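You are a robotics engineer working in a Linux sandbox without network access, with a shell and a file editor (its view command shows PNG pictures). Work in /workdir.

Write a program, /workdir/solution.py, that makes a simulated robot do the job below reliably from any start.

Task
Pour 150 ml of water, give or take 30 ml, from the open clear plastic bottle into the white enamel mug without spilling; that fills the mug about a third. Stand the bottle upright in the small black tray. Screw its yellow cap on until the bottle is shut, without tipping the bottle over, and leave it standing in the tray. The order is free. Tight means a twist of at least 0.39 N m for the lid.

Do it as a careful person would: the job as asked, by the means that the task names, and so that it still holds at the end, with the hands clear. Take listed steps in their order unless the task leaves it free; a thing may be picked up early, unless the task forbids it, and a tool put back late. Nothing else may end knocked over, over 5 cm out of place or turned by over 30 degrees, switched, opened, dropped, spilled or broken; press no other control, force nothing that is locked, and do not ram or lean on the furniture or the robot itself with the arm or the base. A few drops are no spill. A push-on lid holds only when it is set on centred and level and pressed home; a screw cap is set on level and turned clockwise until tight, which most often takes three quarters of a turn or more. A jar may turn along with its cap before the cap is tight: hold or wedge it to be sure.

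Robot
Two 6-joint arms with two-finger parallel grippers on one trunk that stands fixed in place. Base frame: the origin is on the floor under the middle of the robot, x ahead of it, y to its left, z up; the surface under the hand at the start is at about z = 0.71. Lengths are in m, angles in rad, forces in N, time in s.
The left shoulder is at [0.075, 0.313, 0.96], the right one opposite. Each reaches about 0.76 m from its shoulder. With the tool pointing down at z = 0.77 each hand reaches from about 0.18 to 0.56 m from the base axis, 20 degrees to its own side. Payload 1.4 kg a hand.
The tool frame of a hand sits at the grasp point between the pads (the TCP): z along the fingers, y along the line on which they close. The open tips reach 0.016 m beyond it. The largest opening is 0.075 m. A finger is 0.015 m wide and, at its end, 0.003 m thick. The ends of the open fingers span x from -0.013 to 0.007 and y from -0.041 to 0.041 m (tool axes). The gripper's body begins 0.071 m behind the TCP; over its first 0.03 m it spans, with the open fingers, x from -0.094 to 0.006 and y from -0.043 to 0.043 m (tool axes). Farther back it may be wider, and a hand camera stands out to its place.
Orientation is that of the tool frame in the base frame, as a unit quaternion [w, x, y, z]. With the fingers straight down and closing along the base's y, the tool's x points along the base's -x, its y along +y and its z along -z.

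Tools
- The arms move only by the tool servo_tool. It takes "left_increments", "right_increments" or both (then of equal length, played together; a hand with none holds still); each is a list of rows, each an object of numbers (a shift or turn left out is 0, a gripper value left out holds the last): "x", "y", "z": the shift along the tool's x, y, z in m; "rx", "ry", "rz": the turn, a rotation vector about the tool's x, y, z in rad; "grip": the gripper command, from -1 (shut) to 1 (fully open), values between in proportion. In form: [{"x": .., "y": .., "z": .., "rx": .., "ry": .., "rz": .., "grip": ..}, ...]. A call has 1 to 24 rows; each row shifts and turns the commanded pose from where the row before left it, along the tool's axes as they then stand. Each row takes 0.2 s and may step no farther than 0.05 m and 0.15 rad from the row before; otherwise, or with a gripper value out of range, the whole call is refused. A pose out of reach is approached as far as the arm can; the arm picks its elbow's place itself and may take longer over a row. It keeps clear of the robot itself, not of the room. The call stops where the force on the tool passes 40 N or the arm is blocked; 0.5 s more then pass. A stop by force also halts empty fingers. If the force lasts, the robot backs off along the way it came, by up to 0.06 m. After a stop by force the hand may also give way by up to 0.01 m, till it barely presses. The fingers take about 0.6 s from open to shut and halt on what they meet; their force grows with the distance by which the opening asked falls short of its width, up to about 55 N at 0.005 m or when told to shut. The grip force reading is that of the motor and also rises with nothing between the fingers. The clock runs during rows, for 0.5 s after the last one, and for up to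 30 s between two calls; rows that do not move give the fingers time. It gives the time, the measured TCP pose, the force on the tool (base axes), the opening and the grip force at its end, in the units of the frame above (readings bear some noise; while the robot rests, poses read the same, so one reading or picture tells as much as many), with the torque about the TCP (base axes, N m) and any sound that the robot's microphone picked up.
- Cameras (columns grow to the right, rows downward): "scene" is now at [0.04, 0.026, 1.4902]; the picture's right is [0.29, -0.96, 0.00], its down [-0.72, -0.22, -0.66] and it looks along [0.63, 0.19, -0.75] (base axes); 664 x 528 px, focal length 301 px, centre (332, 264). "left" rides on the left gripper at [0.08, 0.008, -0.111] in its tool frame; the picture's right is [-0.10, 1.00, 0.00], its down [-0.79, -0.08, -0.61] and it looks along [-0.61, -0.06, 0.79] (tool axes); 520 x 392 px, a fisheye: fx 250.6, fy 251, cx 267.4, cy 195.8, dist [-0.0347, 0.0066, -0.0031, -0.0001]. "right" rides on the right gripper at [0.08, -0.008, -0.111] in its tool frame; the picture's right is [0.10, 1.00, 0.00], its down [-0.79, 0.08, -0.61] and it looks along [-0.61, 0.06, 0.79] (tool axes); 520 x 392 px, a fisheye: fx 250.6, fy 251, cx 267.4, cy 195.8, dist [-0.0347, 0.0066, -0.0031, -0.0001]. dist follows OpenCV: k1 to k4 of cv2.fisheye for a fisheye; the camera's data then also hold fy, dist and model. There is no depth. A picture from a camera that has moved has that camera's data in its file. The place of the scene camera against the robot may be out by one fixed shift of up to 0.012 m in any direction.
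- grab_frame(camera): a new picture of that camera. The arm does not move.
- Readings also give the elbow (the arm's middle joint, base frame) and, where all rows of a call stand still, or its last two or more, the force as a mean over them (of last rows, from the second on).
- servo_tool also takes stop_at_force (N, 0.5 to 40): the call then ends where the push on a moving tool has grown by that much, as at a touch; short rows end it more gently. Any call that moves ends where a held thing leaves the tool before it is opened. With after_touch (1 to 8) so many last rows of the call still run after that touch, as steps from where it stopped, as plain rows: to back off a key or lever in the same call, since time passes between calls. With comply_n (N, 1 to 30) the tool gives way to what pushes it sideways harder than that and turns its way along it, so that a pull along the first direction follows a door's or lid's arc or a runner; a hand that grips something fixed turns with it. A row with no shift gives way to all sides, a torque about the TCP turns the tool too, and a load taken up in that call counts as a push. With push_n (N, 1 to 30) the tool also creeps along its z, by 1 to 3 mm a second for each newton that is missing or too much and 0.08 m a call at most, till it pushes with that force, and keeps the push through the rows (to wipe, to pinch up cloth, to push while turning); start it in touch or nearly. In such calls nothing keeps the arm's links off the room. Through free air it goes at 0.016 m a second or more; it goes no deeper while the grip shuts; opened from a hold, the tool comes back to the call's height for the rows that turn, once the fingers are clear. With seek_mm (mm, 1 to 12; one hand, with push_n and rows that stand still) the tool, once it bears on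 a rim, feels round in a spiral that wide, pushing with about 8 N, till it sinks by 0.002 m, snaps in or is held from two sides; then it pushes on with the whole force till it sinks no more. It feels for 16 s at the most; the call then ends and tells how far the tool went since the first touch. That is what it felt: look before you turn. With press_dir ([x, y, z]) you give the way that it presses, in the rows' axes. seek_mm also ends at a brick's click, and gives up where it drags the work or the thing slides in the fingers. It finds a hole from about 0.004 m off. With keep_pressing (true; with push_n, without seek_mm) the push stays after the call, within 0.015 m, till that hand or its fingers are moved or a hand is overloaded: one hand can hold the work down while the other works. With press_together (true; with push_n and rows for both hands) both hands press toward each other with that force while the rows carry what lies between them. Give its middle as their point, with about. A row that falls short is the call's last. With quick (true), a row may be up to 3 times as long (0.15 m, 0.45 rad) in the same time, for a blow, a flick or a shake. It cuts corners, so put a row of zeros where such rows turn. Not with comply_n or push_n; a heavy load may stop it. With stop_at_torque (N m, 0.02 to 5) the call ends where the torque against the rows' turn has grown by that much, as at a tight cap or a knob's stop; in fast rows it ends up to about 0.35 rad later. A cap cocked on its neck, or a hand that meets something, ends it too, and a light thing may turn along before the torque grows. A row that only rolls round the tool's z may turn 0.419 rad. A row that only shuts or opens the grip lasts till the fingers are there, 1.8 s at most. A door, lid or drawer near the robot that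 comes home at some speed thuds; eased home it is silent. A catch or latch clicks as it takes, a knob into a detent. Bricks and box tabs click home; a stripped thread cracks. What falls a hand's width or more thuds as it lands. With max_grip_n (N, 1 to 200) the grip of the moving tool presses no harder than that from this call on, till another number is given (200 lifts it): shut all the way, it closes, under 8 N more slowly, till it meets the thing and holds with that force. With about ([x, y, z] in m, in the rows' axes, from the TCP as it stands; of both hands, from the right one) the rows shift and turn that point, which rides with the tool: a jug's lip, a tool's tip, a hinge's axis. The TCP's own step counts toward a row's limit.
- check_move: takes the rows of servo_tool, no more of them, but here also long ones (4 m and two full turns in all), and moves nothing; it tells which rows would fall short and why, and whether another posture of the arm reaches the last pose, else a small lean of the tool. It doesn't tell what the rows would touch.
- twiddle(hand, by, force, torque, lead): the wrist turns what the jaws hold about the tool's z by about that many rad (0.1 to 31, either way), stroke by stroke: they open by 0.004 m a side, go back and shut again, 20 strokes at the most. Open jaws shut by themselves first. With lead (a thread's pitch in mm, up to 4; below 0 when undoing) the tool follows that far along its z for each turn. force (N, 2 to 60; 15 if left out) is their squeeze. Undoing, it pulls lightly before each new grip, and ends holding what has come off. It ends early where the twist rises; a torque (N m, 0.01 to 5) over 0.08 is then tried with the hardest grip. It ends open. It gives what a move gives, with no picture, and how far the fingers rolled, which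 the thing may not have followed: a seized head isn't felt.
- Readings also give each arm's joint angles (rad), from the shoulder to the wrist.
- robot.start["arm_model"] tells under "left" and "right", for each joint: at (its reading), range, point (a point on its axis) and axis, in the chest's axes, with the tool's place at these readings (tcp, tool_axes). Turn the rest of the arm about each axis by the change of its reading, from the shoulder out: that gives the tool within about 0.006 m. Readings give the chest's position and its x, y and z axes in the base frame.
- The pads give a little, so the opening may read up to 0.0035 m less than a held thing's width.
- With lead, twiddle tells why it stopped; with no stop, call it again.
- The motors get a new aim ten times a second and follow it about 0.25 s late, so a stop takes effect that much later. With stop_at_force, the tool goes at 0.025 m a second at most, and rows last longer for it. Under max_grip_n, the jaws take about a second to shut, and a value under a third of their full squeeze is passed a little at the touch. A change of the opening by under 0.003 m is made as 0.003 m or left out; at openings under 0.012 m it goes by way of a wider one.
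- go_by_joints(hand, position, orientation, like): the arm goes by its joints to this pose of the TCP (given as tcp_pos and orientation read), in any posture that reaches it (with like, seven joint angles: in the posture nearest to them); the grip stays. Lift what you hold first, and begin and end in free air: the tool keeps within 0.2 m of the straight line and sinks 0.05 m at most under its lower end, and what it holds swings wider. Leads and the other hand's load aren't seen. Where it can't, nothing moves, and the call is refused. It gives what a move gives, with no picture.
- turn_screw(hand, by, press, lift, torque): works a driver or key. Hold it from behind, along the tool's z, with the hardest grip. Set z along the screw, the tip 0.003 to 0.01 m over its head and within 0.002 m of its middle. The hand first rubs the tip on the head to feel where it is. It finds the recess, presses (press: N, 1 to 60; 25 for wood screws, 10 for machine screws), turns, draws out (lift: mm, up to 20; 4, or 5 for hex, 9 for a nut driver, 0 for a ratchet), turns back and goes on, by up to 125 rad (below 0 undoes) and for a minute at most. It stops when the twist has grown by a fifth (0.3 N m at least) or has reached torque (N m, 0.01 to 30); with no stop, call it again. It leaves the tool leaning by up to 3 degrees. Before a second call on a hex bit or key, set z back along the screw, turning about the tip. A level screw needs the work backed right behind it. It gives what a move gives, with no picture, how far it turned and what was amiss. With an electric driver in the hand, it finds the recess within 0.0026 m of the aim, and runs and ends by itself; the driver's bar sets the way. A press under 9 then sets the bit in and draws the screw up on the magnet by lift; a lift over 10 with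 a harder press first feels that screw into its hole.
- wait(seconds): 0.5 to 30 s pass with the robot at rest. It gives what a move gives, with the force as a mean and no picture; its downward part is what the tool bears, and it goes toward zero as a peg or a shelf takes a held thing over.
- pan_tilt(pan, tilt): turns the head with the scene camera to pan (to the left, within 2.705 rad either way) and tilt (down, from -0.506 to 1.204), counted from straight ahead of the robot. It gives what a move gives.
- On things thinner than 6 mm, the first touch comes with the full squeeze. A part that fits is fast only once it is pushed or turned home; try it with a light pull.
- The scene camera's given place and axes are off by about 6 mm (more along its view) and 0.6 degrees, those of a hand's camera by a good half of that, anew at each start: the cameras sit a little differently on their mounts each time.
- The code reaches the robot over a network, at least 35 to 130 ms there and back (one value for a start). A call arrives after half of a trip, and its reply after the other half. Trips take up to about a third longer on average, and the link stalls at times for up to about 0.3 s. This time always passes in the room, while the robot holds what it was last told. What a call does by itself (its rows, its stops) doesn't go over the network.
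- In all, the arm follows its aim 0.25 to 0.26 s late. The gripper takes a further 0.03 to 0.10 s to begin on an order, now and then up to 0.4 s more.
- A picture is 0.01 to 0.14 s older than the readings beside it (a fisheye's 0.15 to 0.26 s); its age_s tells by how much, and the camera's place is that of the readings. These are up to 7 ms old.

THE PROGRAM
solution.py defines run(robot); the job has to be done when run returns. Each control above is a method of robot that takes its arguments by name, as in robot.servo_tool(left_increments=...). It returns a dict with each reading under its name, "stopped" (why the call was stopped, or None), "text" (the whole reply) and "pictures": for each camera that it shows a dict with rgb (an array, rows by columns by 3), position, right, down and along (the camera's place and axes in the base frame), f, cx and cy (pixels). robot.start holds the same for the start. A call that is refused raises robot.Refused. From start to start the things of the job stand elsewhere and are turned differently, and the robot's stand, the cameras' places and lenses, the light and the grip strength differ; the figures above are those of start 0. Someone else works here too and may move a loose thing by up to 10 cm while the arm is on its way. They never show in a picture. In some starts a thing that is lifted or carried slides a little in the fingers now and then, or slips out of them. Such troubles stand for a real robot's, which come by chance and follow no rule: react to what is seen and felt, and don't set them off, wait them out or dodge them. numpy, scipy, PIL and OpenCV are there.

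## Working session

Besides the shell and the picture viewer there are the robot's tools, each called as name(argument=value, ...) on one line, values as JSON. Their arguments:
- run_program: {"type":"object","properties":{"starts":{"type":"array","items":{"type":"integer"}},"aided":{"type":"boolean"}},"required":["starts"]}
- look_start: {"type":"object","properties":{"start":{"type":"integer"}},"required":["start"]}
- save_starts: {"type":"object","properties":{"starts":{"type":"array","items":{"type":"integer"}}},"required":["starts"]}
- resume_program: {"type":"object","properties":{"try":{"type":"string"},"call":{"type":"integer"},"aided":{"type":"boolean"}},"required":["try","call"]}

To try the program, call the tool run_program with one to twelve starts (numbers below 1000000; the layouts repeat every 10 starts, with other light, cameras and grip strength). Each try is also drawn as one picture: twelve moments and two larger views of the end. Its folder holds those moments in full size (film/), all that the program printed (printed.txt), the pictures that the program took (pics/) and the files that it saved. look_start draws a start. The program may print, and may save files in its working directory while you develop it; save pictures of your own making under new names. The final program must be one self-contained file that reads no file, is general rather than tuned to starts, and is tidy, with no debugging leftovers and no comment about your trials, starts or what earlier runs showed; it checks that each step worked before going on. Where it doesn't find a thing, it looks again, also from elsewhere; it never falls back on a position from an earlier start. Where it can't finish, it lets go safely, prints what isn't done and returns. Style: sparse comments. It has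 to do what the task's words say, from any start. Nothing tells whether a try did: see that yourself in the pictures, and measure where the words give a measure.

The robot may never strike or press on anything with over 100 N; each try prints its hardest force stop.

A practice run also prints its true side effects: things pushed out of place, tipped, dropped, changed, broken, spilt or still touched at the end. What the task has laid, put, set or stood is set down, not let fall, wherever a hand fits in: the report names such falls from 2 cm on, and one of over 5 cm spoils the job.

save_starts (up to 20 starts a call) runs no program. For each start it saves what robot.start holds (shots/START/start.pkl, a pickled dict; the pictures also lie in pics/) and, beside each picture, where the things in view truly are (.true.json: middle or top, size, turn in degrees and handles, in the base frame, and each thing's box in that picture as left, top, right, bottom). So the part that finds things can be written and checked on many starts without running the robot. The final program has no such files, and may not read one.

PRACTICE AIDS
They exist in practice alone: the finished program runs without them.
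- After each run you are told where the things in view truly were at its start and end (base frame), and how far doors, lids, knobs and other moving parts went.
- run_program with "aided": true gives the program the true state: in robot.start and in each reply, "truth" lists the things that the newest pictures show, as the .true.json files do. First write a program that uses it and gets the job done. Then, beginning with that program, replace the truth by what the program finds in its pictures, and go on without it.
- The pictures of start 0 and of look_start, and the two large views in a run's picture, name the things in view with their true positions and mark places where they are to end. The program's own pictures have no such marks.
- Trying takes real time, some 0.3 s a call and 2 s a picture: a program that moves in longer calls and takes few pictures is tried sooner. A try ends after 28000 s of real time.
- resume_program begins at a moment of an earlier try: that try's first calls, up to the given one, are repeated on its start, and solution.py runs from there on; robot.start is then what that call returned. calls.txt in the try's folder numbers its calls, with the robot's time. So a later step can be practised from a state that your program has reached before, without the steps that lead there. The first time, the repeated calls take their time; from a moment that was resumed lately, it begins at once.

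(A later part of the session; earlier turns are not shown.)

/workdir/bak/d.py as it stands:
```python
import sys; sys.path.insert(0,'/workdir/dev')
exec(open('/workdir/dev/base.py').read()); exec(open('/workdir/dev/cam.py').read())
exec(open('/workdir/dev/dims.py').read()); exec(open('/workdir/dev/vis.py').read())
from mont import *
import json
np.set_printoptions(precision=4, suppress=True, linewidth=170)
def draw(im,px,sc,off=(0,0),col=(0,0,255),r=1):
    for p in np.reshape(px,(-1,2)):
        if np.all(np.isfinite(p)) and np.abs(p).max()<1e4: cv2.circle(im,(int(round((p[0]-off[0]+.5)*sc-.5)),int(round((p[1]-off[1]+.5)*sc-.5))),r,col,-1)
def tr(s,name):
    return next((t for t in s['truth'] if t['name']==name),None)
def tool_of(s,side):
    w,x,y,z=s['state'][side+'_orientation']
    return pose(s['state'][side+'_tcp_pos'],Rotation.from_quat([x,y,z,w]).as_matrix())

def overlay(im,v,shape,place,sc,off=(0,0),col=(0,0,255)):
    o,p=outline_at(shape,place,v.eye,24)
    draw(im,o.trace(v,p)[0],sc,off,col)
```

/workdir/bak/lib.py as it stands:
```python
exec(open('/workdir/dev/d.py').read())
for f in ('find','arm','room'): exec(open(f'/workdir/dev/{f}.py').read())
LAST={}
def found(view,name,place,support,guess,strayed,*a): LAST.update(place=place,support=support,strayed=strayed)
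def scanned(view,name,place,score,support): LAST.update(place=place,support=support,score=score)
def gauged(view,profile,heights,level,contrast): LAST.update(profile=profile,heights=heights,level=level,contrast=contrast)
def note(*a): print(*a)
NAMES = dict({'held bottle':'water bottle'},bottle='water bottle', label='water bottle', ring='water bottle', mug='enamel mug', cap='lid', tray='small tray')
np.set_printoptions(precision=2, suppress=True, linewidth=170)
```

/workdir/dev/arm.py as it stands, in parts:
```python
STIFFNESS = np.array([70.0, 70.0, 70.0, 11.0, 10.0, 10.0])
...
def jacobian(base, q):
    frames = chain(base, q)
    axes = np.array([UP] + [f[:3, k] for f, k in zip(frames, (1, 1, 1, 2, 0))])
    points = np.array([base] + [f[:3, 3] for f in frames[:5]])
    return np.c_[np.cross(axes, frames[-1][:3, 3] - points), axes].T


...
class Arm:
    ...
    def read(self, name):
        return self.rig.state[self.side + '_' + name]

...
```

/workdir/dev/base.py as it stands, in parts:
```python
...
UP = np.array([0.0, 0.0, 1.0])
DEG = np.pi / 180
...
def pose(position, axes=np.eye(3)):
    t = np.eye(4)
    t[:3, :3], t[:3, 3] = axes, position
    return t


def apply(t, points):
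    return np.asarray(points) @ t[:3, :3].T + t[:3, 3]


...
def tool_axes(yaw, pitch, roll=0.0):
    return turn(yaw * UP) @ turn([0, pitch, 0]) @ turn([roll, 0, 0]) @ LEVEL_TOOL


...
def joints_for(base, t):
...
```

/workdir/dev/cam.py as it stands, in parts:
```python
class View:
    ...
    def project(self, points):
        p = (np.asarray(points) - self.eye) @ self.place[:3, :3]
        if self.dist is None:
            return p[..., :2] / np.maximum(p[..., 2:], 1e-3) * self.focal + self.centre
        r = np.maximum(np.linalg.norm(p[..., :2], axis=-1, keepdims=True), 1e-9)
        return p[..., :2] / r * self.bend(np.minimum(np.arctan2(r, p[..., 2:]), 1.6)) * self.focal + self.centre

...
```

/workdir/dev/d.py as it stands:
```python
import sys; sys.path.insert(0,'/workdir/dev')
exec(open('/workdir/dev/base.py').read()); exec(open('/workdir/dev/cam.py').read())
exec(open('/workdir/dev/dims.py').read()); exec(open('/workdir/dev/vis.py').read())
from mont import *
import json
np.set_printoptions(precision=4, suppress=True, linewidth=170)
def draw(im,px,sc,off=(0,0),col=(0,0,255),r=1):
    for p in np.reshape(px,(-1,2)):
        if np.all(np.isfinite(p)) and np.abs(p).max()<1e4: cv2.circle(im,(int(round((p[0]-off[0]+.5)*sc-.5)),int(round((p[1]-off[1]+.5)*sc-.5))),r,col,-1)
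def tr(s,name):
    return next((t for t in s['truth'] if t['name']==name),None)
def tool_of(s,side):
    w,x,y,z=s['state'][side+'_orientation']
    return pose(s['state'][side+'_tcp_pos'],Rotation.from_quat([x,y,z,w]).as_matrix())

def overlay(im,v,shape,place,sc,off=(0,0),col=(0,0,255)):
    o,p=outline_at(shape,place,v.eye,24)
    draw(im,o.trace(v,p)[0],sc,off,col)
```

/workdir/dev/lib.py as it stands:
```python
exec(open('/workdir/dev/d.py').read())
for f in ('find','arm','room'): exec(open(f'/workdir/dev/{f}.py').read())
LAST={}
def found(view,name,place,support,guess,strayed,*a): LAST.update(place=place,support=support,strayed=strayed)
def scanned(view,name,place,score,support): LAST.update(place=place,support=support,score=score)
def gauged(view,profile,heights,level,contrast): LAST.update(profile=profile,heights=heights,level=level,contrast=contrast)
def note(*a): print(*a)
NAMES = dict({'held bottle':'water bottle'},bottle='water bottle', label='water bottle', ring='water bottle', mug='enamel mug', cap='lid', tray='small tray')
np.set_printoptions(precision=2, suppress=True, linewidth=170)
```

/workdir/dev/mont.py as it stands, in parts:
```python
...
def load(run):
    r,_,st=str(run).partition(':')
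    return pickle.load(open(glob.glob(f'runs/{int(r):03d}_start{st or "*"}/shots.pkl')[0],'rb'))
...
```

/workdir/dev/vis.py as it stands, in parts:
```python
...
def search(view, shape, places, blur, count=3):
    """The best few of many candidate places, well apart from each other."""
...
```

run_program(starts=[20,29], aided=true)

```text
start 20: the program ran to its end; ended at 423 s after 263 calls; force stops 0; side effects: none; picture: runs/029_start20/film.png
truly, at the start (base frame, m): water bottle middle [0.539, 0.193, 0.816], turned -158.0 degrees; enamel mug middle [0.624, -0.088, 0.75], turned -89.0 degrees; small tray middle [0.489, -0.07, 0.725], turned 99.0 degrees; scrap scale tare button middle [0.429, -0.32, 0.729], slid to -0.0 (shut 0.0, open 0.002); scrap scale middle [0.515, -0.265, 0.719], turned -90.0 degrees; finished copper bundle middle [0.5, -0.46, 0.737], turned -105.0 degrees; copper bin middle [0.52, -0.455, 0.752], turned -90.0 degrees; finished copper bundle middle [0.585, -0.45, 0.737], turned -80.0 degrees; plastic bin middle [0.52, -0.625, 0.752], turned -90.0 degrees; pliers handle middle [0.769, -0.212, 0.721], turned to 0.0 degrees (shut 0.0, open 32.0); lid middle [0.62, 0.03, 0.716], turned -90.0 degrees; combination pliers middle [0.815, -0.222, 0.72], turned -138.0 degrees
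truly, at the end (base frame, m): water bottle middle [0.584, -0.264, 0.834], turned -168.0 degrees; enamel mug middle [0.624, -0.088, 0.75], turned -89.0 degrees; small tray middle [0.489, -0.07, 0.725], turned 99.0 degrees; scrap scale tare button middle [0.429, -0.32, 0.729], slid to -0.0 (shut 0.0, open 0.002); scrap scale middle [0.515, -0.265, 0.719], turned -90.0 degrees; finished copper bundle middle [0.5, -0.46, 0.737], turned -105.0 degrees; copper bin middle [0.52, -0.455, 0.752], turned -90.0 degrees; finished copper bundle middle [0.585, -0.45, 0.737], turned -80.0 degrees; copper wire ball middle [0.421, 0.487, 0.728], turned -62.0 degrees; plain winding frame middle [0.5, 0.581, 0.791], turned -53.0 degrees; copper wire middle [0.557, 0.544, 0.771]; nearly stripped stator middle [0.533, 0.606, 0.791], turned -53.0 degrees; plastic bin middle [0.52, -0.625, 0.752], turned -90.0 degrees; lid middle [0.62, 0.03, 0.716], turned -90.0 degrees; pliers handle middle [0.769, -0.212, 0.721], turned to 0.0 degrees (shut 0.0, open 32.0); combination pliers middle [0.815, -0.222, 0.72], turned -138.0 degrees
truly, parts that move: scrap scale tare button slides from 0 (shut) to 2 (open) mm: -0 at the start, -0 to -0 on the way, -0 at the end; pliers handle turns from 0 (shut) to 32 (open) degrees: 0 at the start, 0 to 0 on the way, 0 at the end
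Trouble: cannot see the mug beside the bottle.
Trouble: cannot see the mug beside the bottle.
Trouble: cannot see the mug beside the bottle.
Trouble: cannot see the mug beside the bottle.
Trouble: cannot see the mug beside the bottle.
Trouble: cannot see the mug beside the bottle.
gauge 0.0

start 29: the program ran to its end; ended at 291 s after 241 calls; force stops 0; side effects: none; picture: runs/029_start29/film.png
truly, at the start (base frame, m): water bottle middle [0.555, 0.235, 0.816], turned 69.0 degrees; enamel mug middle [0.72, -0.045, 0.75], turned -90.0 degrees; small tray middle [0.495, -0.004, 0.725], turned 94.0 degrees; scrap scale tare button middle [0.479, -0.27, 0.729], slid to -0.0 (shut 0.0, open 0.002); finished copper bundle middle [0.55, -0.41, 0.737], turned -105.0 degrees; scrap scale middle [0.565, -0.215, 0.719], turned -90.0 degrees; copper bin middle [0.57, -0.405, 0.752], turned -90.0 degrees; finished copper bundle middle [0.635, -0.4, 0.737], turned -80.0 degrees; plastic bin middle [0.57, -0.575, 0.752], turned -90.0 degrees; copper wire ball middle [0.471, 0.537, 0.728], turned -62.0 degrees; plain winding frame middle [0.55, 0.631, 0.791], turned -53.0 degrees
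truly, at the end (base frame, m): water bottle middle [0.581, -0.207, 0.834], turned -17.0 degrees; enamel mug middle [0.72, -0.045, 0.75], turned -90.0 degrees; small tray middle [0.495, -0.004, 0.725], turned 94.0 degrees; scrap scale tare button middle [0.479, -0.27, 0.729], slid to -0.0 (shut 0.0, open 0.002); scrap scale middle [0.565, -0.215, 0.719], turned -90.0 degrees; finished copper bundle middle [0.55, -0.41, 0.737], turned -105.0 degrees; copper bin middle [0.57, -0.405, 0.752], turned -90.0 degrees; finished copper bundle middle [0.635, -0.4, 0.737], turned -80.0 degrees; copper wire ball middle [0.471, 0.537, 0.728], turned -62.0 degrees; plain winding frame middle [0.55, 0.631, 0.791], turned -53.0 degrees; lid middle [0.67, 0.08, 0.716], turned -90.0 degrees; plastic bin middle [0.57, -0.575, 0.752], turned -90.0 degrees; pliers handle middle [0.819, -0.162, 0.721], turned to 0.0 degrees (shut 0.0, open 32.0); nearly stripped stator middle [0.583, 0.656, 0.791], turned -53.0 degrees; combination pliers middle [0.865, -0.172, 0.72], turned -138.0 degrees
truly, parts that move: scrap scale tare button slides from 0 (shut) to 2 (open) mm: -0 at the start, -0 to -0 on the way, -0 at the end; pliers handle turns from 0 (shut) to 32 (open) degrees: 0 at the start, 0 to 0 on the way, 0 at the end
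gauge 147.99083234505846
```

```bash
cd /workdir && python3 -c "
import cv2,numpy as np
ims=[cv2.imread(f'runs/029_start{s}/scale{k}{v}.png') for s in (20,29) for k in (1,0) for v in 'b']
cv2.imwrite('dev/m0.png',np.vstack([np.hstack(ims[:2]),np.hstack(ims[2:])]))
"; grep -v "level\|mount\|tilt\|volume\|settle" runs/029_start20/log.txt | sed -n 1,110p | cut -c1-190
```

```text
[8s c4 p0]   scan tray [492.91 -63.56] score 0.34 [0.71 1.   1.   0.99] err [3.91 6.44]
[8s c4 p0]   scan bottle [545.45 200.29] score 0.52 [0.85 0.26 0.77 0.84] err [6.45 7.29]
[8s c4 p0]   scan mug [630.37 -67.49] score 0.53 [0.61 0.64 0.91] err [ 6.37 20.51]
[13s c6 p1]   scan tray [492.92 -63.56] score 0.34 [0.68 1.   1.   1.  ] err [3.92 6.44]
[13s c6 p1]   scan bottle [545.4  200.18] score 0.52 [0.83 0.25 0.77 0.84] err [6.4  7.18]
[13s c6 p1]   scan mug [630.16 -67.54] score 0.53 [0.59 0.66 0.91] err [ 6.16 20.46]
[25s c10 p2]   bottle [543.26 190.59 830.4 ] moved [-2.15 -9.59 -9.6 ] sup [0.6  0.8  0.99 0.99] stray 0.2
[25s c10 p2] align left [-0.66  4.46 -1.97] [-2.18  1.74 -0.05]
[28s c13 p3]   bottle [546.51 201.21 841.81] moved [1.1  1.03 1.81] sup [0.5  0.74 0.8  0.75] stray 0.1
[28s c13 p3] align left [-0.78  6.71  3.19] [-0.62  0.64 -1.23]
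[35s c20 p4]   label [544.85 201.85 800.79] moved [-0.55  1.67  0.79] sup [0.66 0.89 0.76] stray 0.2
[38s c25 p5]   label [544.19 200.21 800.5 ] moved [-0.66 -1.64 -0.29] sup [0.69 1.   0.73] stray 0.2
[43s c29 p5] gripped left [549.93 202.95 821.73] err [1.47 1.53 3.34] W -0.44 lead 6 w 0.0601 ('true', [0.539, 0.193, 0.817], 0)
[47s c33 p6]   held bottle [20.57 -0.06 -0.79] moved [-1.53 -0.24  0.7 ] sup [0.66 1.   0.76] stray 0.1
[47s c33 p6]     in hand [  4.96   0.21 109.98] [-0.09  0.26  0.42]
[50s c35 p6] lifted left [523.66 206.62 920.41] err [ 3.55 -2.53  0.6 ] W 4.85 lead 34 w 0.0601 ('true', [0.512, 0.198, 0.914], 1)
[53s c38 p7]   held bottle [20.89 -0.02 -1.  ] moved [ 0.32  0.04 -0.21] sup [0.58 1.   0.68] stray 0.0
[53s c38 p7]     in hand [  5.09   0.21 110.28] [-0.11  0.64  0.53]
[55s c40 p8]   scan tray [492.9  -63.48] score 0.34 [0.68 1.   1.   0.98] err [3.9  6.52]
[55s c40 p8]   scan mug [630.24 -67.46] score 0.54 [0.61 0.67 0.91] err [ 6.24 20.54]
[55s c41 p9]   ring [ 442.49  232.66 1041.57] moved [-3.05 -2.24  0.01] sup [0.67] stray 0.1
[55s c41 p9] align left [-3.83  4.47  3.2 ] [-0.62  0.64 -1.23]
[62s c44 p10]   held bottle [20.77 -0.04 -0.92] moved [-0.11 -0.03  0.08] sup [0.64 1.   0.77] stray 0.0
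[62s c44 p10]     in hand [  5.08   0.19 110.16] [-0.08  0.4   0.39]
[62s c45 p11]   ring [ 489.36  -65.16 1021.86] moved [-3.88 -1.78  0.01] sup [0.77] stray 0.3
[62s c45 p11] align left [-7.71  2.69  3.21] [-0.62  0.64 -1.23]
[64s c46 p11] over tray left [498.39 -61.81 873.75] err [0.41 1.49 0.09] W 3.60 lead 25 w 0.0601 ('true', [0.493, -0.066, 0.865], 1)
[66s c47 p11] over tray left [498.59 -65.42 833.83] err [ 0.6  -2.13  0.17] W 4.18 lead 30 w 0.0601 ('true', [0.494, -0.067, 0.825], 1)
[67s c48 p11] touch left [499.57 -66.99 829.74] err [ 0.98 -1.57  6.08] W 3.50 lead 24 w 0.0601 ('true', [0.496, -0.068, 0.821], 2)
[71s c50 p11] down left [499.38 -67.82 828.24] err [-0.5  -0.51 -0.7 ] W -0.39 lead 8 w 0.0601 ('true', [0.496, -0.069, 0.821], 2)
[83s c58 p12]   scan tray [493.35 -63.47] score 0.26 [0.69 1.   1.   0.4 ] err [4.35 6.53]
[83s c58 p12]   scan bottle [508.61 -64.22] score 0.57 [0.83 0.37 0.83 1.  ] err [9.61 3.78]
[83s c58 p12]   scan mug [630.3  -67.37] score 0.33 [0.5  0.47 0.91] err [ 6.3  20.63]
[95s c62 p13]   bottle [493.36 -63.79 852.64] moved [-15.25   0.43   9.14] sup [0.42 0.81 0.87 0.77] stray 0.4
[95s c62 p13] align right [17.13  5.73 -3.34] [ 1.68 -0.3  -1.78]
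[98s c65 p14]   bottle [510.43 -64.6  843.46] moved [ 1.82 -0.38 -0.04] sup [0.5  0.8  0.76 0.79] stray 0.1
[98s c65 p14] align right [16.19  4.47 -0.13] [ 2.38  0.26 -1.1 ]
[103s c69 p15]   label [507.61 -64.5  804.29] moved [-1.   -0.27  0.79] sup [0.77 0.98 0.78] stray 0.1
[104s c70 p15] gripped right [514.61 -64.39 822.04] err [ 2.   -0.1   0.54] W 0.44 lead 5 w 0.0597 ('true', [0.499, -0.068, 0.82], 0)
[109s c74 p16]   held bottle [19.33  0.29 -3.5 ] moved [ 0.5   0.27 -0.39] sup [0.78 1.   0.75] stray 0.1
[109s c74 p16]     in hand [  6.84  -0.29 108.42] [ 0.    1.91 -0.  ]
[112s c76 p16] lifted right [485.82 -80.07 916.56] err [-0.35 -1.19 -1.55] W 4.45 lead 48 w 0.0597 ('true', [0.47, -0.085, 0.913], 1)
[115s c79 p17]   held bottle [19.11  0.36 -3.33] moved [-0.22  0.07  0.17] sup [0.79 1.   0.81] stray 0.0
[115s c79 p17]     in hand [  6.72  -0.38 108.2 ] [ 0.01  1.61 -0.05]
[116s c81 p18]   scan tray [493.01 -63.31] score 0.35 [0.75 1.   1.   0.99] err [4.01 6.69]
[116s c81 p18]   scan mug [630.25 -67.42] score 0.53 [0.58 0.64 0.91] err [ 6.25 20.58]
[116s c82 p19]   ring [ 453.73 -227.92 1035.49] moved [-5.33 -3.97  0.02] sup [0.45] stray 0.1
[116s c82 p19] align right [10.86  0.5  -0.11] [ 2.38  0.26 -1.1 ]
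[122s c85 p20]   held bottle [19.27  0.3  -3.43] moved [ 0.16 -0.06 -0.1 ] sup [0.73 1.   0.74] stray 0.0
[122s c85 p20]     in hand [  6.78  -0.32 108.36] [ 0.02  1.82 -0.08]
[127s c88 p20] touch right [ 538.7  -264.43  843.58] err [2.28 0.01 5.22] W 5.06 lead 46 w 0.0597 ('true', [0.528, -0.265, 0.841], 2)
[131s c90 p20] down right [ 534.72 -265.61  836.11] err [-1.64 -0.18 -0.26] W -0.23 lead 2 w 0.0597 ('true', [0.525, -0.265, 0.835], 1)
[149s c103 p23]   bottle [ 529.94 -264.28  856.11] moved [ 1.93  1.12 -3.89] sup [0.42 0.82 0.95 0.84] stray 0.1
[149s c103 p23] align right [ 7.07 -1.33 -1.5 ] [ 1.54  0.32 -0.83]
[152s c106 p24]   bottle [ 527.94 -264.47  859.92] moved [-0.07  0.93 -0.08] sup [0.56 0.86 0.77 0.75] stray 0.1
[152s c106 p24] align right [ 8.41 -1.86  2.82] [ 2.42  0.27 -1.08]
[158s c113 p25]   label [ 527.62 -266.8   820.36] moved [-0.39 -1.41  0.36] sup [0.79 1.   0.8 ] stray 0.2
[162s c118 p26]   label [ 527.45 -266.91  820.83] moved [-0.18 -0.11  0.47] sup [0.79 0.99 0.78] stray 0.1
[164s c119 p26] gripped right [ 533.42 -266.29  840.46] err [1.4  0.11 2.19] W 2.61 lead 25 w 0.0597 ('true', [0.527, -0.264, 0.835], 0)
[169s c123 p27]   held bottle [20.28  0.23 -1.44] moved [-0.2   0.22 -0.02] sup [0.82 1.   0.83] stray 0.1
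[169s c123 p27]     in hand [  5.54  -0.2  109.56] [-0.02  0.24  0.08]
[172s c125 p27] lifted right [ 526.72 -266.8   925.66] err [19.58  1.21  6.52] W 5.64 lead 56 w 0.0597 ('true', [0.519, -0.265, 0.918], 0)
[174s c128 p28]   held bottle [20.09  0.33 -1.39] moved [-0.18  0.1   0.06] sup [0.83 1.   0.84] stray 0.0
[174s c128 p28]     in hand [  5.55  -0.34 109.36] [ 0.01 -0.06 -0.02]
[176s c130 p29]   scan tray [493.01 -63.33] score 0.35 [0.75 1.   1.   1.  ] err [4.01 6.67]
[176s c130 p29]   scan mug [630.23 -67.45] score 0.53 [0.58 0.66 0.91] err [ 6.23 20.55]
[176s c130 p29] plans [('left', np.float64(-0.027), np.float64(0.016)), ('right', 0.03, np.float64(0.019))]
[182s c133 p30]   held bottle [20.5   0.25 -1.6 ] moved [ 0.41 -0.08 -0.22] sup [0.66 1.   0.73] stray 0.0
[182s c133 p30]     in hand [  5.64  -0.15 109.78] [-0.06  0.55  0.3 ]
[190s c137 p31]   mug [615.66 -68.07 786.42] moved [-14.57  -0.62   6.42] sup [0.84 0.93 0.54] stray 0.4
[195s c140 p32]   held bottle [20.49  0.32 -1.7 ] moved [-0.02  0.07 -0.09] sup [0.59 1.   1.  ] stray 0.0
[195s c140 p32]     in hand [  5.73  -0.28 109.74] [-0.02  0.54  0.12]
[198s c141 p32] TROUBLE cannot see the mug beside the bottle
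[208s c146 p33]   held bottle [20.05  0.35 -1.32] moved [-0.43  0.03  0.38] sup [0.82 1.   0.81] stray 0.0
[208s c146 p33]     in hand [  5.51  -0.34 109.33] [-0.01 -0.14  0.06]
[210s c148 p34]   scan tray [493.   -63.33] score 0.36 [0.71 1.   1.   0.99] err [4.   6.67]
[210s c148 p34]   scan mug [630.26 -67.44] score 0.53 [0.59 0.65 0.91] err [ 6.26 20.56]
[210s c148 p34] plans [('left', np.float64(-0.03), np.float64(0.016)), ('right', 0.03, np.float64(0.019))]
[216s c151 p35]   held bottle [20.59  0.23 -1.64] moved [ 0.53 -0.12 -0.32] sup [0.68 1.   0.73] stray 0.1
[216s c151 p35]     in hand [  5.68  -0.15 109.86] [-0.05  0.59  0.23]
[225s c155 p36]   mug [616.15 -68.21 786.11] moved [-14.1   -0.78   6.11] sup [0.82 0.93 0.57] stray 0.4
[230s c158 p37]   held bottle [20.58  0.33 -1.74] moved [-0.01  0.1  -0.1 ] sup [0.59 1.   1.  ] stray 0.1
[230s c158 p37]     in hand [  5.77  -0.3  109.83] [-0.02  0.6   0.1 ]
[233s c159 p37] TROUBLE cannot see the mug beside the bottle
[243s c164 p38]   held bottle [20.19  0.34 -1.37] moved [-0.39  0.01  0.37] sup [0.82 1.   0.82] stray 0.0
[243s c164 p38]     in hand [  5.54  -0.34 109.47] [-0.  0.  0.]
[245s c166 p39]   scan tray [493.02 -63.31] score 0.35 [0.76 1.   1.   1.  ] err [4.02 6.69]
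[245s c166 p39]   scan mug [630.17 -67.46] score 0.54 [0.58 0.65 0.9 ] err [ 6.17 20.54]
[245s c166 p39] plans [('left', np.float64(-0.03), np.float64(0.016)), ('right', 0.03, np.float64(0.019))]
[252s c169 p40]   held bottle [20.65  0.22 -1.64] moved [ 0.46 -0.12 -0.27] sup [0.65 1.   0.74] stray 0.1
[252s c169 p40]     in hand [  5.69  -0.14 109.92] [-0.05  0.6   0.22]
[260s c173 p41]   mug [615.88 -67.52 785.95] moved [-14.29  -0.06   5.95] sup [0.84 0.94 0.56] stray 0.4
[265s c176 p42]   held bottle [20.67  0.33 -1.75] moved [ 0.01  0.11 -0.11] sup [0.6 1.  1. ] stray 0.1
[265s c176 p42]     in hand [  5.77  -0.31 109.92] [-0.01  0.67  0.06]
[268s c177 p42] TROUBLE cannot see the mug beside the bottle
[278s c182 p43]   held bottle [20.27  0.35 -1.39] moved [-0.4   0.01  0.36] sup [0.79 1.   0.84] stray 0.0
[278s c182 p43]     in hand [  5.54  -0.35 109.54] [-0.    0.07  0.01]
[280s c184 p44]   scan tray [493.   -63.34] score 0.35 [0.71 1.   1.   0.99] err [4.   6.66]
[280s c184 p44]   scan mug [630.23 -67.37] score 0.53 [0.59 0.64 0.91] err [ 6.23 20.63]
[280s c184 p44] plans [('left', np.float64(-0.027), np.float64(0.016)), ('right', 0.03, np.float64(0.019))]
[286s c187 p45]   held bottle [20.77  0.26 -1.69] moved [ 0.51 -0.09 -0.31] sup [0.64 1.   0.71] stray 0.0
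[286s c187 p45]     in hand [  5.71  -0.15 110.05] [-0.06  0.77  0.28]
[295s c191 p46]   mug [616.23 -67.68 786.17] moved [-14.    -0.31   6.17] sup [0.87 0.93 0.51] stray 0.4
[299s c194 p47]   held bottle [20.7   0.34 -1.76] moved [-0.07  0.09 -0.07] sup [0.58 1.   1.  ] stray 0.0
[299s c194 p47]     in hand [  5.79  -0.31 109.95] [-0.02  0.67  0.08]
[302s c195 p47] TROUBLE cannot see the mug beside the bottle
[313s c200 p48]   held bottle [20.42  0.35 -1.45] moved [-0.28  0.    0.31] sup [0.8  1.   0.86] stray 0.0
[313s c200 p48]     in hand [  5.58  -0.36 109.7 ] [ 0.01  0.25 -0.03]
[314s c202 p49]   scan tray [493.03 -63.35] score 0.35 [0.75 1.   1.   1.  ] err [4.03 6.65]
[314s c202 p49]   scan mug [630.19 -67.47] score 0.53 [0.58 0.64 0.91] err [ 6.19 20.53]
```

View /workdir/dev/m0.png

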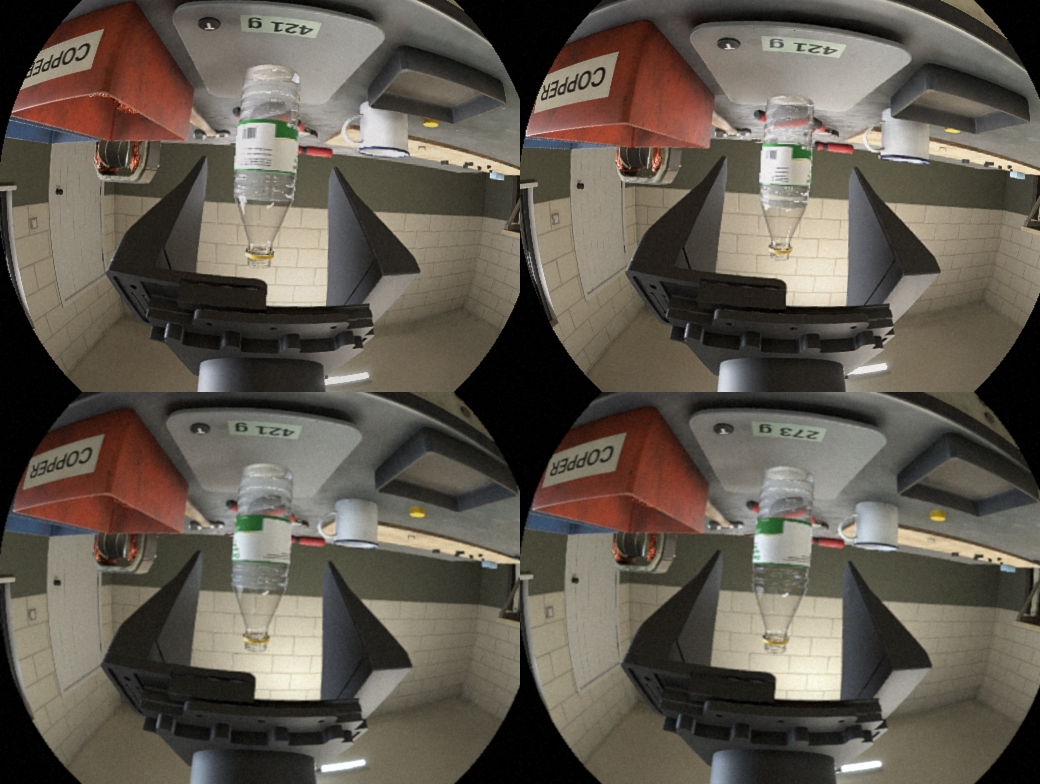

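```bash
cd /workdir && grep -v "level\|mount\|tilt\|volume\|settle" runs/029_start20/log.txt | tail -22 | cut -c1-190; python3 dev/last.py "029:20:31,32,61,62" 2 600 full; cat dev/last.py
```

```text
[348s c220 p54]   scan mug [630.16 -67.44] score 0.53 [0.59 0.64 0.91] err [ 6.16 20.56]
[348s c220 p54] plans [('left', np.float64(-0.032), np.float64(0.016)), ('right', 0.03, np.float64(0.019))]
[355s c223 p55]   held bottle [20.84  0.24 -1.7 ] moved [ 0.43 -0.1  -0.28] sup [0.65 1.   0.72] stray 0.1
[355s c223 p55]     in hand [  5.77  -0.15 110.09] [-0.05  0.67  0.25]
[363s c227 p56]   mug [615.83 -68.62 786.31] moved [-14.33  -1.18   6.31] sup [0.9  0.93 0.51] stray 0.4
[368s c230 p57]   held bottle [20.88  0.34 -1.83] moved [ 0.05  0.1  -0.13] sup [0.61 1.   1.  ] stray 0.1
[368s c230 p57]     in hand [  5.85  -0.31 110.13] [-0.01  0.81  0.07]
[371s c231 p57] TROUBLE cannot see the mug beside the bottle
[381s c236 p58]   held bottle [20.55  0.33 -1.48] moved [-0.33 -0.01  0.36] sup [0.8  1.   0.82] stray 0.0
[381s c236 p58]     in hand [  5.61  -0.32 109.83] [-0.01  0.3   0.03]
[382s c238 p59]   scan tray [493.02 -63.33] score 0.35 [0.71 1.   1.   1.  ] err [4.02 6.67]
[382s c238 p59]   scan mug [630.22 -67.37] score 0.53 [0.58 0.64 0.91] err [ 6.22 20.63]
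[387s c241 p60]   held bottle [20.46  0.34 -1.45] moved [-0.09  0.01  0.02] sup [0.82 1.   0.84] stray 0.0
[387s c241 p60]     in hand [  5.61  -0.33 109.73] [-0.    0.18  0.02]
[388s c243 p61]   scan tray [493.02 -63.34] score 0.35 [0.74 1.   1.   1.  ] err [4.02 6.66]
[388s c243 p61]   scan mug [630.2 -67.4] score 0.53 [0.58 0.63 0.91] err [ 6.2 20.6]
[388s c244 p62]   ring [ 458.9  -224.65 1039.35] moved [0.29 4.91 0.03] sup [0.57] stray 0.1
[388s c244 p62] align right [8.7  3.05 2.84] [ 2.42  0.27 -1.08]
[394s c247 p63]   held bottle [20.53  0.22 -1.47] moved [ 0.06 -0.12 -0.02] sup [0.76 1.   0.76] stray 0.1
[394s c247 p63]     in hand [  5.61  -0.2  109.8 ] [-0.02  0.28  0.07]
[400s c250 p63] touch right [ 559.74 -263.9   847.14] err [10.86  0.92  7.27] W 7.51 lead 54 w 0.0597 ('true', [0.552, -0.266, 0.839], 3)
[405s c252 p63] down right [ 579.43 -260.84  840.02] err [12.29  1.1  -0.37] W 0.85 lead 25 w 0.0597 ('true', [0.572, -0.265, 0.835], 1)
exec(open('/workdir/dev/lib.py').read())
# last.py "RUN:START[:IDX] ..." cols size [name|full] [raw]
cols=int(sys.argv[2]); size=int(sys.argv[3]); only=sys.argv[4] if len(sys.argv)>4 else None; raw=len(sys.argv)>5; ims=[]
for w in sys.argv[1].split():
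    p=w.split(':'); S=load(':'.join(p[:2]))
    for i in (map(int,p[2].split(',')) if len(p)>2 else [-1]):
        s=S[i]; v=View(s['pic'],s.get('place')); fits=[f for f in s['fits'] if only in (None,'full',f[0])]
        if fits and only!='full':
            px=np.concatenate([o.trace(v,q)[0] for o,q in (outline_at(SHAPES[f[0]][0],f[1],v.eye,24) for f in fits)])
            lo,hi=px.min(0),px.max(0); h=max(hi-lo)*.6+10; c=(lo+hi)/2; off=np.maximum(c-h,0).astype(int); crop=(*off,*(off+int(2*h))); sc=size/int(2*h)
        else: off=(0,0); crop=None; sc=size/v.rgb.shape[1]
        im=bgr(s,sc,crop,f"{p[0]}:{p[1]}:{i%len(S)} {s['camera']} {s['tag']}")
        if not raw:
            for f in fits: overlay(im,v,SHAPES[f[0]][0],f[1],sc,off)
        ims.append(im)
mont(ims,cols)
```

View /workdir/dev/m0.png

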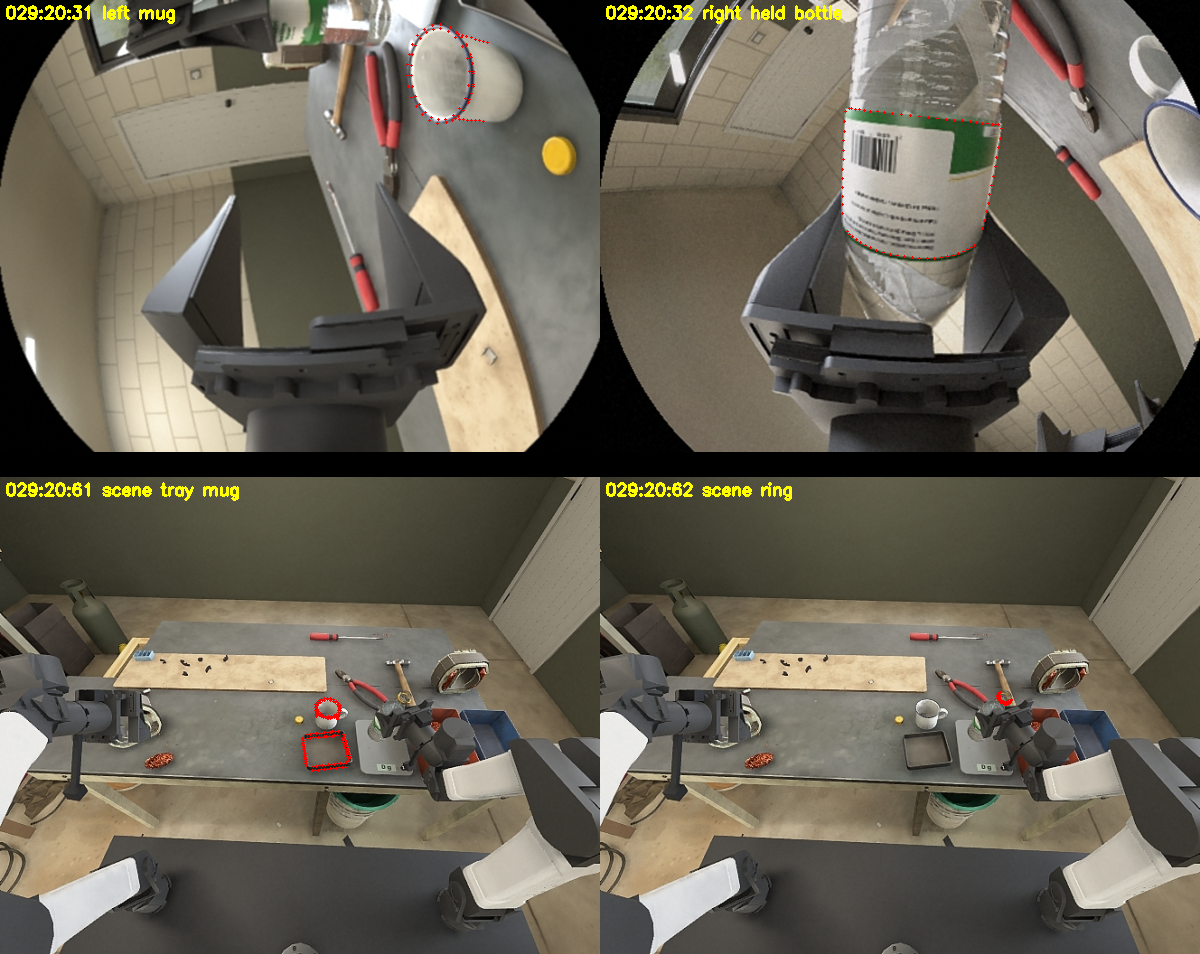

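```bash
cd /workdir && cat dev/lib.py && cat > dev/t21.py <<'EOF'
exec(open('/workdir/dev/lib.py').read())
import glob
for d in sorted(glob.glob('/workdir/runs/02[6-9]_start*')):
    r,s=d.split('/')[-1].split('_start'); S=load(f'{r}:{s}')
    out=[]
    for i,sh in enumerate(S):
        names=[f[0] for f in sh['fits']]
        if 'held bottle' in names and 'mug' in names:
            v=View(sh['pic'],sh['place']); f=[f for f in sh['fits'] if f[0]=='mug'][0]
            sup=[a[5] for a in sh['args'] if a[0]=='mug'][0]
            out.append(f"{i} {sh['camera']} px {v.project(apply(f[1],0.07*UP)).round()} sup {sup.round(2)} mv {((apply(f[1],.07*UP)-apply(f[2],.07*UP))*1000).round()}")
    print(r,s,'f',round(S[2]['pic']['f']),round(S[2]['pic']['cx']),' | '.join(out[:2]))
b=np.array([0.075,-0.313,0.96])
for p in ([.507,-.268,.92],[.549,-.265,.84]):
    q,m=joints_for(b,pose(p,tool_axes(0.1,12*DEG))); print(q,m, jacobian(b,q).T@np.r_[UP,0,0,0]/STIFFNESS*4.5)
EOF
python3 dev/t21.py
```

```text
exec(open('/workdir/dev/d.py').read())
for f in ('find','arm','room'): exec(open(f'/workdir/dev/{f}.py').read())
LAST={}
def found(view,name,place,support,guess,strayed,*a): LAST.update(place=place,support=support,strayed=strayed)
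def scanned(view,name,place,score,support): LAST.update(place=place,support=support,score=score)
def gauged(view,profile,heights,level,contrast): LAST.update(profile=profile,heights=heights,level=level,contrast=contrast)
def note(*a): print(*a)
NAMES = dict({'held bottle':'water bottle'},bottle='water bottle', label='water bottle', ring='water bottle', mug='enamel mug', cap='lid', tray='small tray')
np.set_printoptions(precision=2, suppress=True, linewidth=170)
026 1 f 251 267 17 right px [495. 162.] sup [0.57 0.75 0.39] mv [ 1. -2.  1.] | 18 right px [469. 223.] sup [0.93 1.   0.66] mv [0. 1. 0.]
026 2 f 251 267 
026 5 f 251 267 17 right px [501. 163.] sup [0.51 0.71 0.46] mv [-5. -0.  1.] | 18 right px [468. 226.] sup [0.89 1.   0.72] mv [-3. -1. -0.]
026 6 f 251 267 7 left px [ 46. 168.] sup [0.9  0.85 0.44] mv [-3. -5.  5.] | 8 left px [ 66. 223.] sup [0.92 0.84 0.44] mv [-1. -6.  1.]
026 8 f 251 267 17 right px [485. 168.] sup [0.83 0.9  0.21] mv [0. 1. 6.] | 18 right px [462. 222.] sup [0.95 0.94 0.63] mv [3. 3. 1.]
026 9 f 271 332 20 right px [504. 147.] sup [0.54 0.6  0.42] mv [  3.  -5. -10.] | 21 right px [476. 218.] sup [0.89 0.85 0.49] mv [-15.  -9.   1.]
027 1 f 251 267 17 right px [494. 160.] sup [0.61 0.81 0.4 ] mv [-0. -5.  3.] | 18 right px [471. 225.] sup [0.91 1.   0.66] mv [-1.  1. -0.]
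027 2 f 251 267 25 right px [497. 165.] sup [0.57 0.71 0.5 ] mv [-6. -1.  1.] | 26 right px [474. 218.] sup [0.88 0.93 0.64] mv [-4. -3. -1.]
027 5 f 251 267 28 right px [503. 161.] sup [0.52 0.69 0.49] mv [-0.  1. -3.] | 29 right px [472. 222.] sup [0.9  0.97 0.67] mv [-6. -4. -0.]
027 6 f 251 267 7 left px [ 38. 174.] sup [0.95 0.95 0.32] mv [-6. -4.  5.] | 8 left px [ 67. 230.] sup [0.95 0.92 0.71] mv [-1. -5.  1.]
027 9 f 251 267 27 right px [498. 169.] sup [0.56 0.67 0.29] mv [0. 1. 1.] | 28 right px [481. 226.] sup [0.77 0.88 0.34] mv [-3.  2.  1.]
028 20 f 251 267 8 left px [ 41. 164.] sup [0.87 0.97 0.15] mv [-3.  1.  5.] | 9 left px [ 73. 230.] sup [0.9  0.92 0.55] mv [-0. -4.  1.]
028 23 f 251 267 8 left px [ 41. 164.] sup [0.87 0.94 0.08] mv [-4.  1.  5.] | 9 left px [ 68. 227.] sup [0.9  0.95 0.52] mv [-1. -4.  1.]
028 24 f 251 267 7 right px [497. 162.] sup [0.63 0.75 0.44] mv [-6. -3.  3.] | 8 right px [473. 219.] sup [0.93 0.97 0.56] mv [ 0. -1. -1.]
028 27 f 251 267 19 right px [490. 157.] sup [0.68 0.84 0.15] mv [ 1. -2. -0.] | 20 right px [466. 221.] sup [0.96 0.99 0.44] mv [-5. -3. -0.]
028 29 f 251 267 18 right px [492. 155.] sup [0.67 0.69 0.14] mv [-3. -4.  2.] | 19 right px [466. 217.] sup [0.95 0.8  0.44] mv [-2. -2. -0.]
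028 31 f 251 267 17 right px [496. 159.] sup [0.55 0.66 0.15] mv [-3. -4.  2.] | 18 right px [473. 218.] sup [0.87 0.86 0.3 ] mv [-3. -2. -0.]
029 20 f 251 267 
029 29 f 251 267 32 right px [501. 162.] sup [0.53 0.64 0.18] mv [-14.   0.   6.] | 33 right px [470. 221.] sup [0.93 0.82 0.47] mv [-1.  2.  0.]
[ 0.11  0.17  2.61 -0.99 -0.01  0.  ] 0.04487970527914431 [ 0.   -0.03 -0.02 -0.09 -0.    0.  ]
[ 0.1   0.63  2.45 -1.3  -0.    0.  ] 0.023838883061723482 [ 0.   -0.03 -0.02 -0.09 -0.    0.  ]
```

```bash
cd /workdir && for r in runs/02[5-9]_*; do echo -n "$r "; python3 - $r <<'EOF'
import re,sys
L=open(sys.argv[1]+'/log.txt').read().split('\n')
out=[];t=None
for l in L:
    m=re.search(r'tilt ([\d.]+) read ([\d.]+) true (\d+)',l)
    if m: t=m.group(3)
    m=re.search(r'volume (\d+) seen',l)
    if m: out.append(f'{t}:{m.group(1)}')
print(' '.join(out))
EOF
done
```

```text
runs/025_start2 runs/026_start1 58:0 64:0 67:0 70:0 73:0 73:0 75:0 76:0 77:0 77:0 78:0 80:0 79:0 80:24 81:22 82:32 83:49 82:61 83:68 84:78 85:90 85:97 85:102 85:114 86:119 86:126 86:146
runs/026_start2 
runs/026_start5 58:0 63:0 66:0 69:0 71:0 73:0 74:0 75:0 75:0 76:0 77:0 78:0 78:0 79:0 80:0 81:0 81:34 82:34 83:36 82:56 84:63 84:75 84:78 85:92 85:107 85:112 85:124 85:129 86:136 86:133 86:141 86:143 86:155
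runs/026_start6 60:0 64:0 69:0 71:0 73:0 74:0 76:0 77:0 78:0 79:0 79:0 81:0 81:12 81:27 82:29 83:46 83:58 84:70 85:87 84:97 85:109 85:116 86:121 86:126 86:133 86:133 86:143
runs/026_start8 60:0 64:0 68:0 71:0 73:0 74:0 76:0 76:0 78:0 78:0 79:0 80:0 81:0 81:0 82:29 82:49 83:46 84:56 84:73 84:85 85:95 85:99 86:114 86:124 86:136
runs/026_start9 55:0 59:0 63:0 65:0 68:0 69:0 70:0 71:0 73:0 73:0 74:0 74:0 77:0 77:0 77:0 78:0 77:0 78:0 81:0 80:22 79:22 81:22 81:32 82:41 83:51 83:58 83:66 83:75 84:87 86:97 85:116 85:116 85:126 86:133 86:133 86:136 86:155
runs/027_start1 58:0 63:0 67:0 70:0 72:0 73:0 74:0 75:0 77:0 78:0 78:0 78:0 80:0 80:0 81:22 81:27 82:34 82:49 83:56 83:70 83:80 85:90 86:104 84:121 85:121 85:121 85:131 87:136 86:141 87:146
runs/027_start2 57:0 62:0 66:0 69:0 71:0 72:0 74:0 74:0 75:0 76:0 77:0 78:0 78:0 79:0 80:0 80:0 81:0 82:0 82:41 83:44 84:51 84:70 84:73 85:92 85:99 86:114 85:119 86:126 85:129 86:133 86:143
runs/027_start5 57:0 61:0 65:0 68:0 70:0 71:0 72:0 73:0 74:0 75:0 76:0 76:0 78:0 78:0 79:0 79:0 79:0 80:0 81:22 81:24 82:39 82:49 83:58 84:68 84:80 84:90 85:97 85:104 86:119 85:119 87:129 86:141
runs/027_start6 59:0 64:0 67:0 71:0 73:0 74:0 76:0 77:0 78:0 79:0 79:0 80:7 80:7 81:7 81:39 83:49 83:51 84:63 85:78 85:95 85:102 86:112 85:121 85:131 86:133 86:143
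runs/027_start9 58:0 62:0 67:0 71:0 70:0 74:0 74:0 76:0 76:0 78:0 78:0 79:0 79:0 81:0 81:19 81:32 82:36 82:39 85:56 84:75 82:80 86:95 84:109 84:112 84:114 86:116 86:129 87:136 86:143
runs/028_start20 59:0 65:0 68:0 71:0 73:0 74:0 75:0 77:0 77:0 78:0 79:0 80:0 80:17 81:22 81:24 82:36 83:53 83:66 84:70 84:82 85:92 85:102 86:112 86:124 86:133 87:131 86:148
runs/028_start23 59:0 63:0 67:0 71:0 72:0 73:0 75:0 76:0 77:0 78:0 78:0 79:0 80:0 81:22 81:19 81:34 83:44 83:58 83:63 84:80 85:102 84:102 85:107 86:121 86:126 86:133 86:136 86:141 86:153
runs/028_start24 58:0 63:0 66:0 70:0 71:0 73:0 75:0 75:0 76:0 77:0 78:0 79:0 79:0 80:0 81:0 82:0 82:46 82:51 83:53 83:68 84:78 85:92 85:95 85:114 86:119 86:124 86:129 86:138 86:141 86:146
runs/028_start27 57:0 61:0 65:0 68:0 70:0 72:0 73:0 74:0 75:0 75:0 77:0 78:0 78:0 78:0 80:0 80:0 81:0 82:0 82:44 82:46 82:51 83:56 85:66 85:97 84:102 85:109 85:116 85:129 86:131 86:141
runs/028_start29 58:0 63:0 67:0 69:0 71:0 72:0 74:0 75:0 76:0 77:0 78:0 78:0 79:0 80:0 80:19 80:27 81:29 83:39 83:51 83:66 84:78 83:90 85:95 85:107 85:126 84:119 86:124 86:136
runs/028_start31 57:0 62:0 65:0 69:0 71:0 72:0 74:0 74:0 76:0 76:0 76:0 78:0 79:0 78:0 80:0 80:0 81:0 82:34 81:44 83:49 83:61 83:78 85:78 84:95 85:99 86:116 85:119 86:126 86:138
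runs/029_start20 
runs/029_start29 59:0 64:0 68:0 70:0 73:0 74:0 75:0 76:0 77:0 78:0 79:0 79:0 80:0 80:22 81:27 83:36 82:58 83:56 83:78 85:87 85:102 84:102 85:119 86:124 86:126 86:148Traceback (most recent call last):
  File "<stdin>", line 2, in <module>
FileNotFoundError: [Errno 2] No such file or directory: 'runs/025_start2/log.txt'
```

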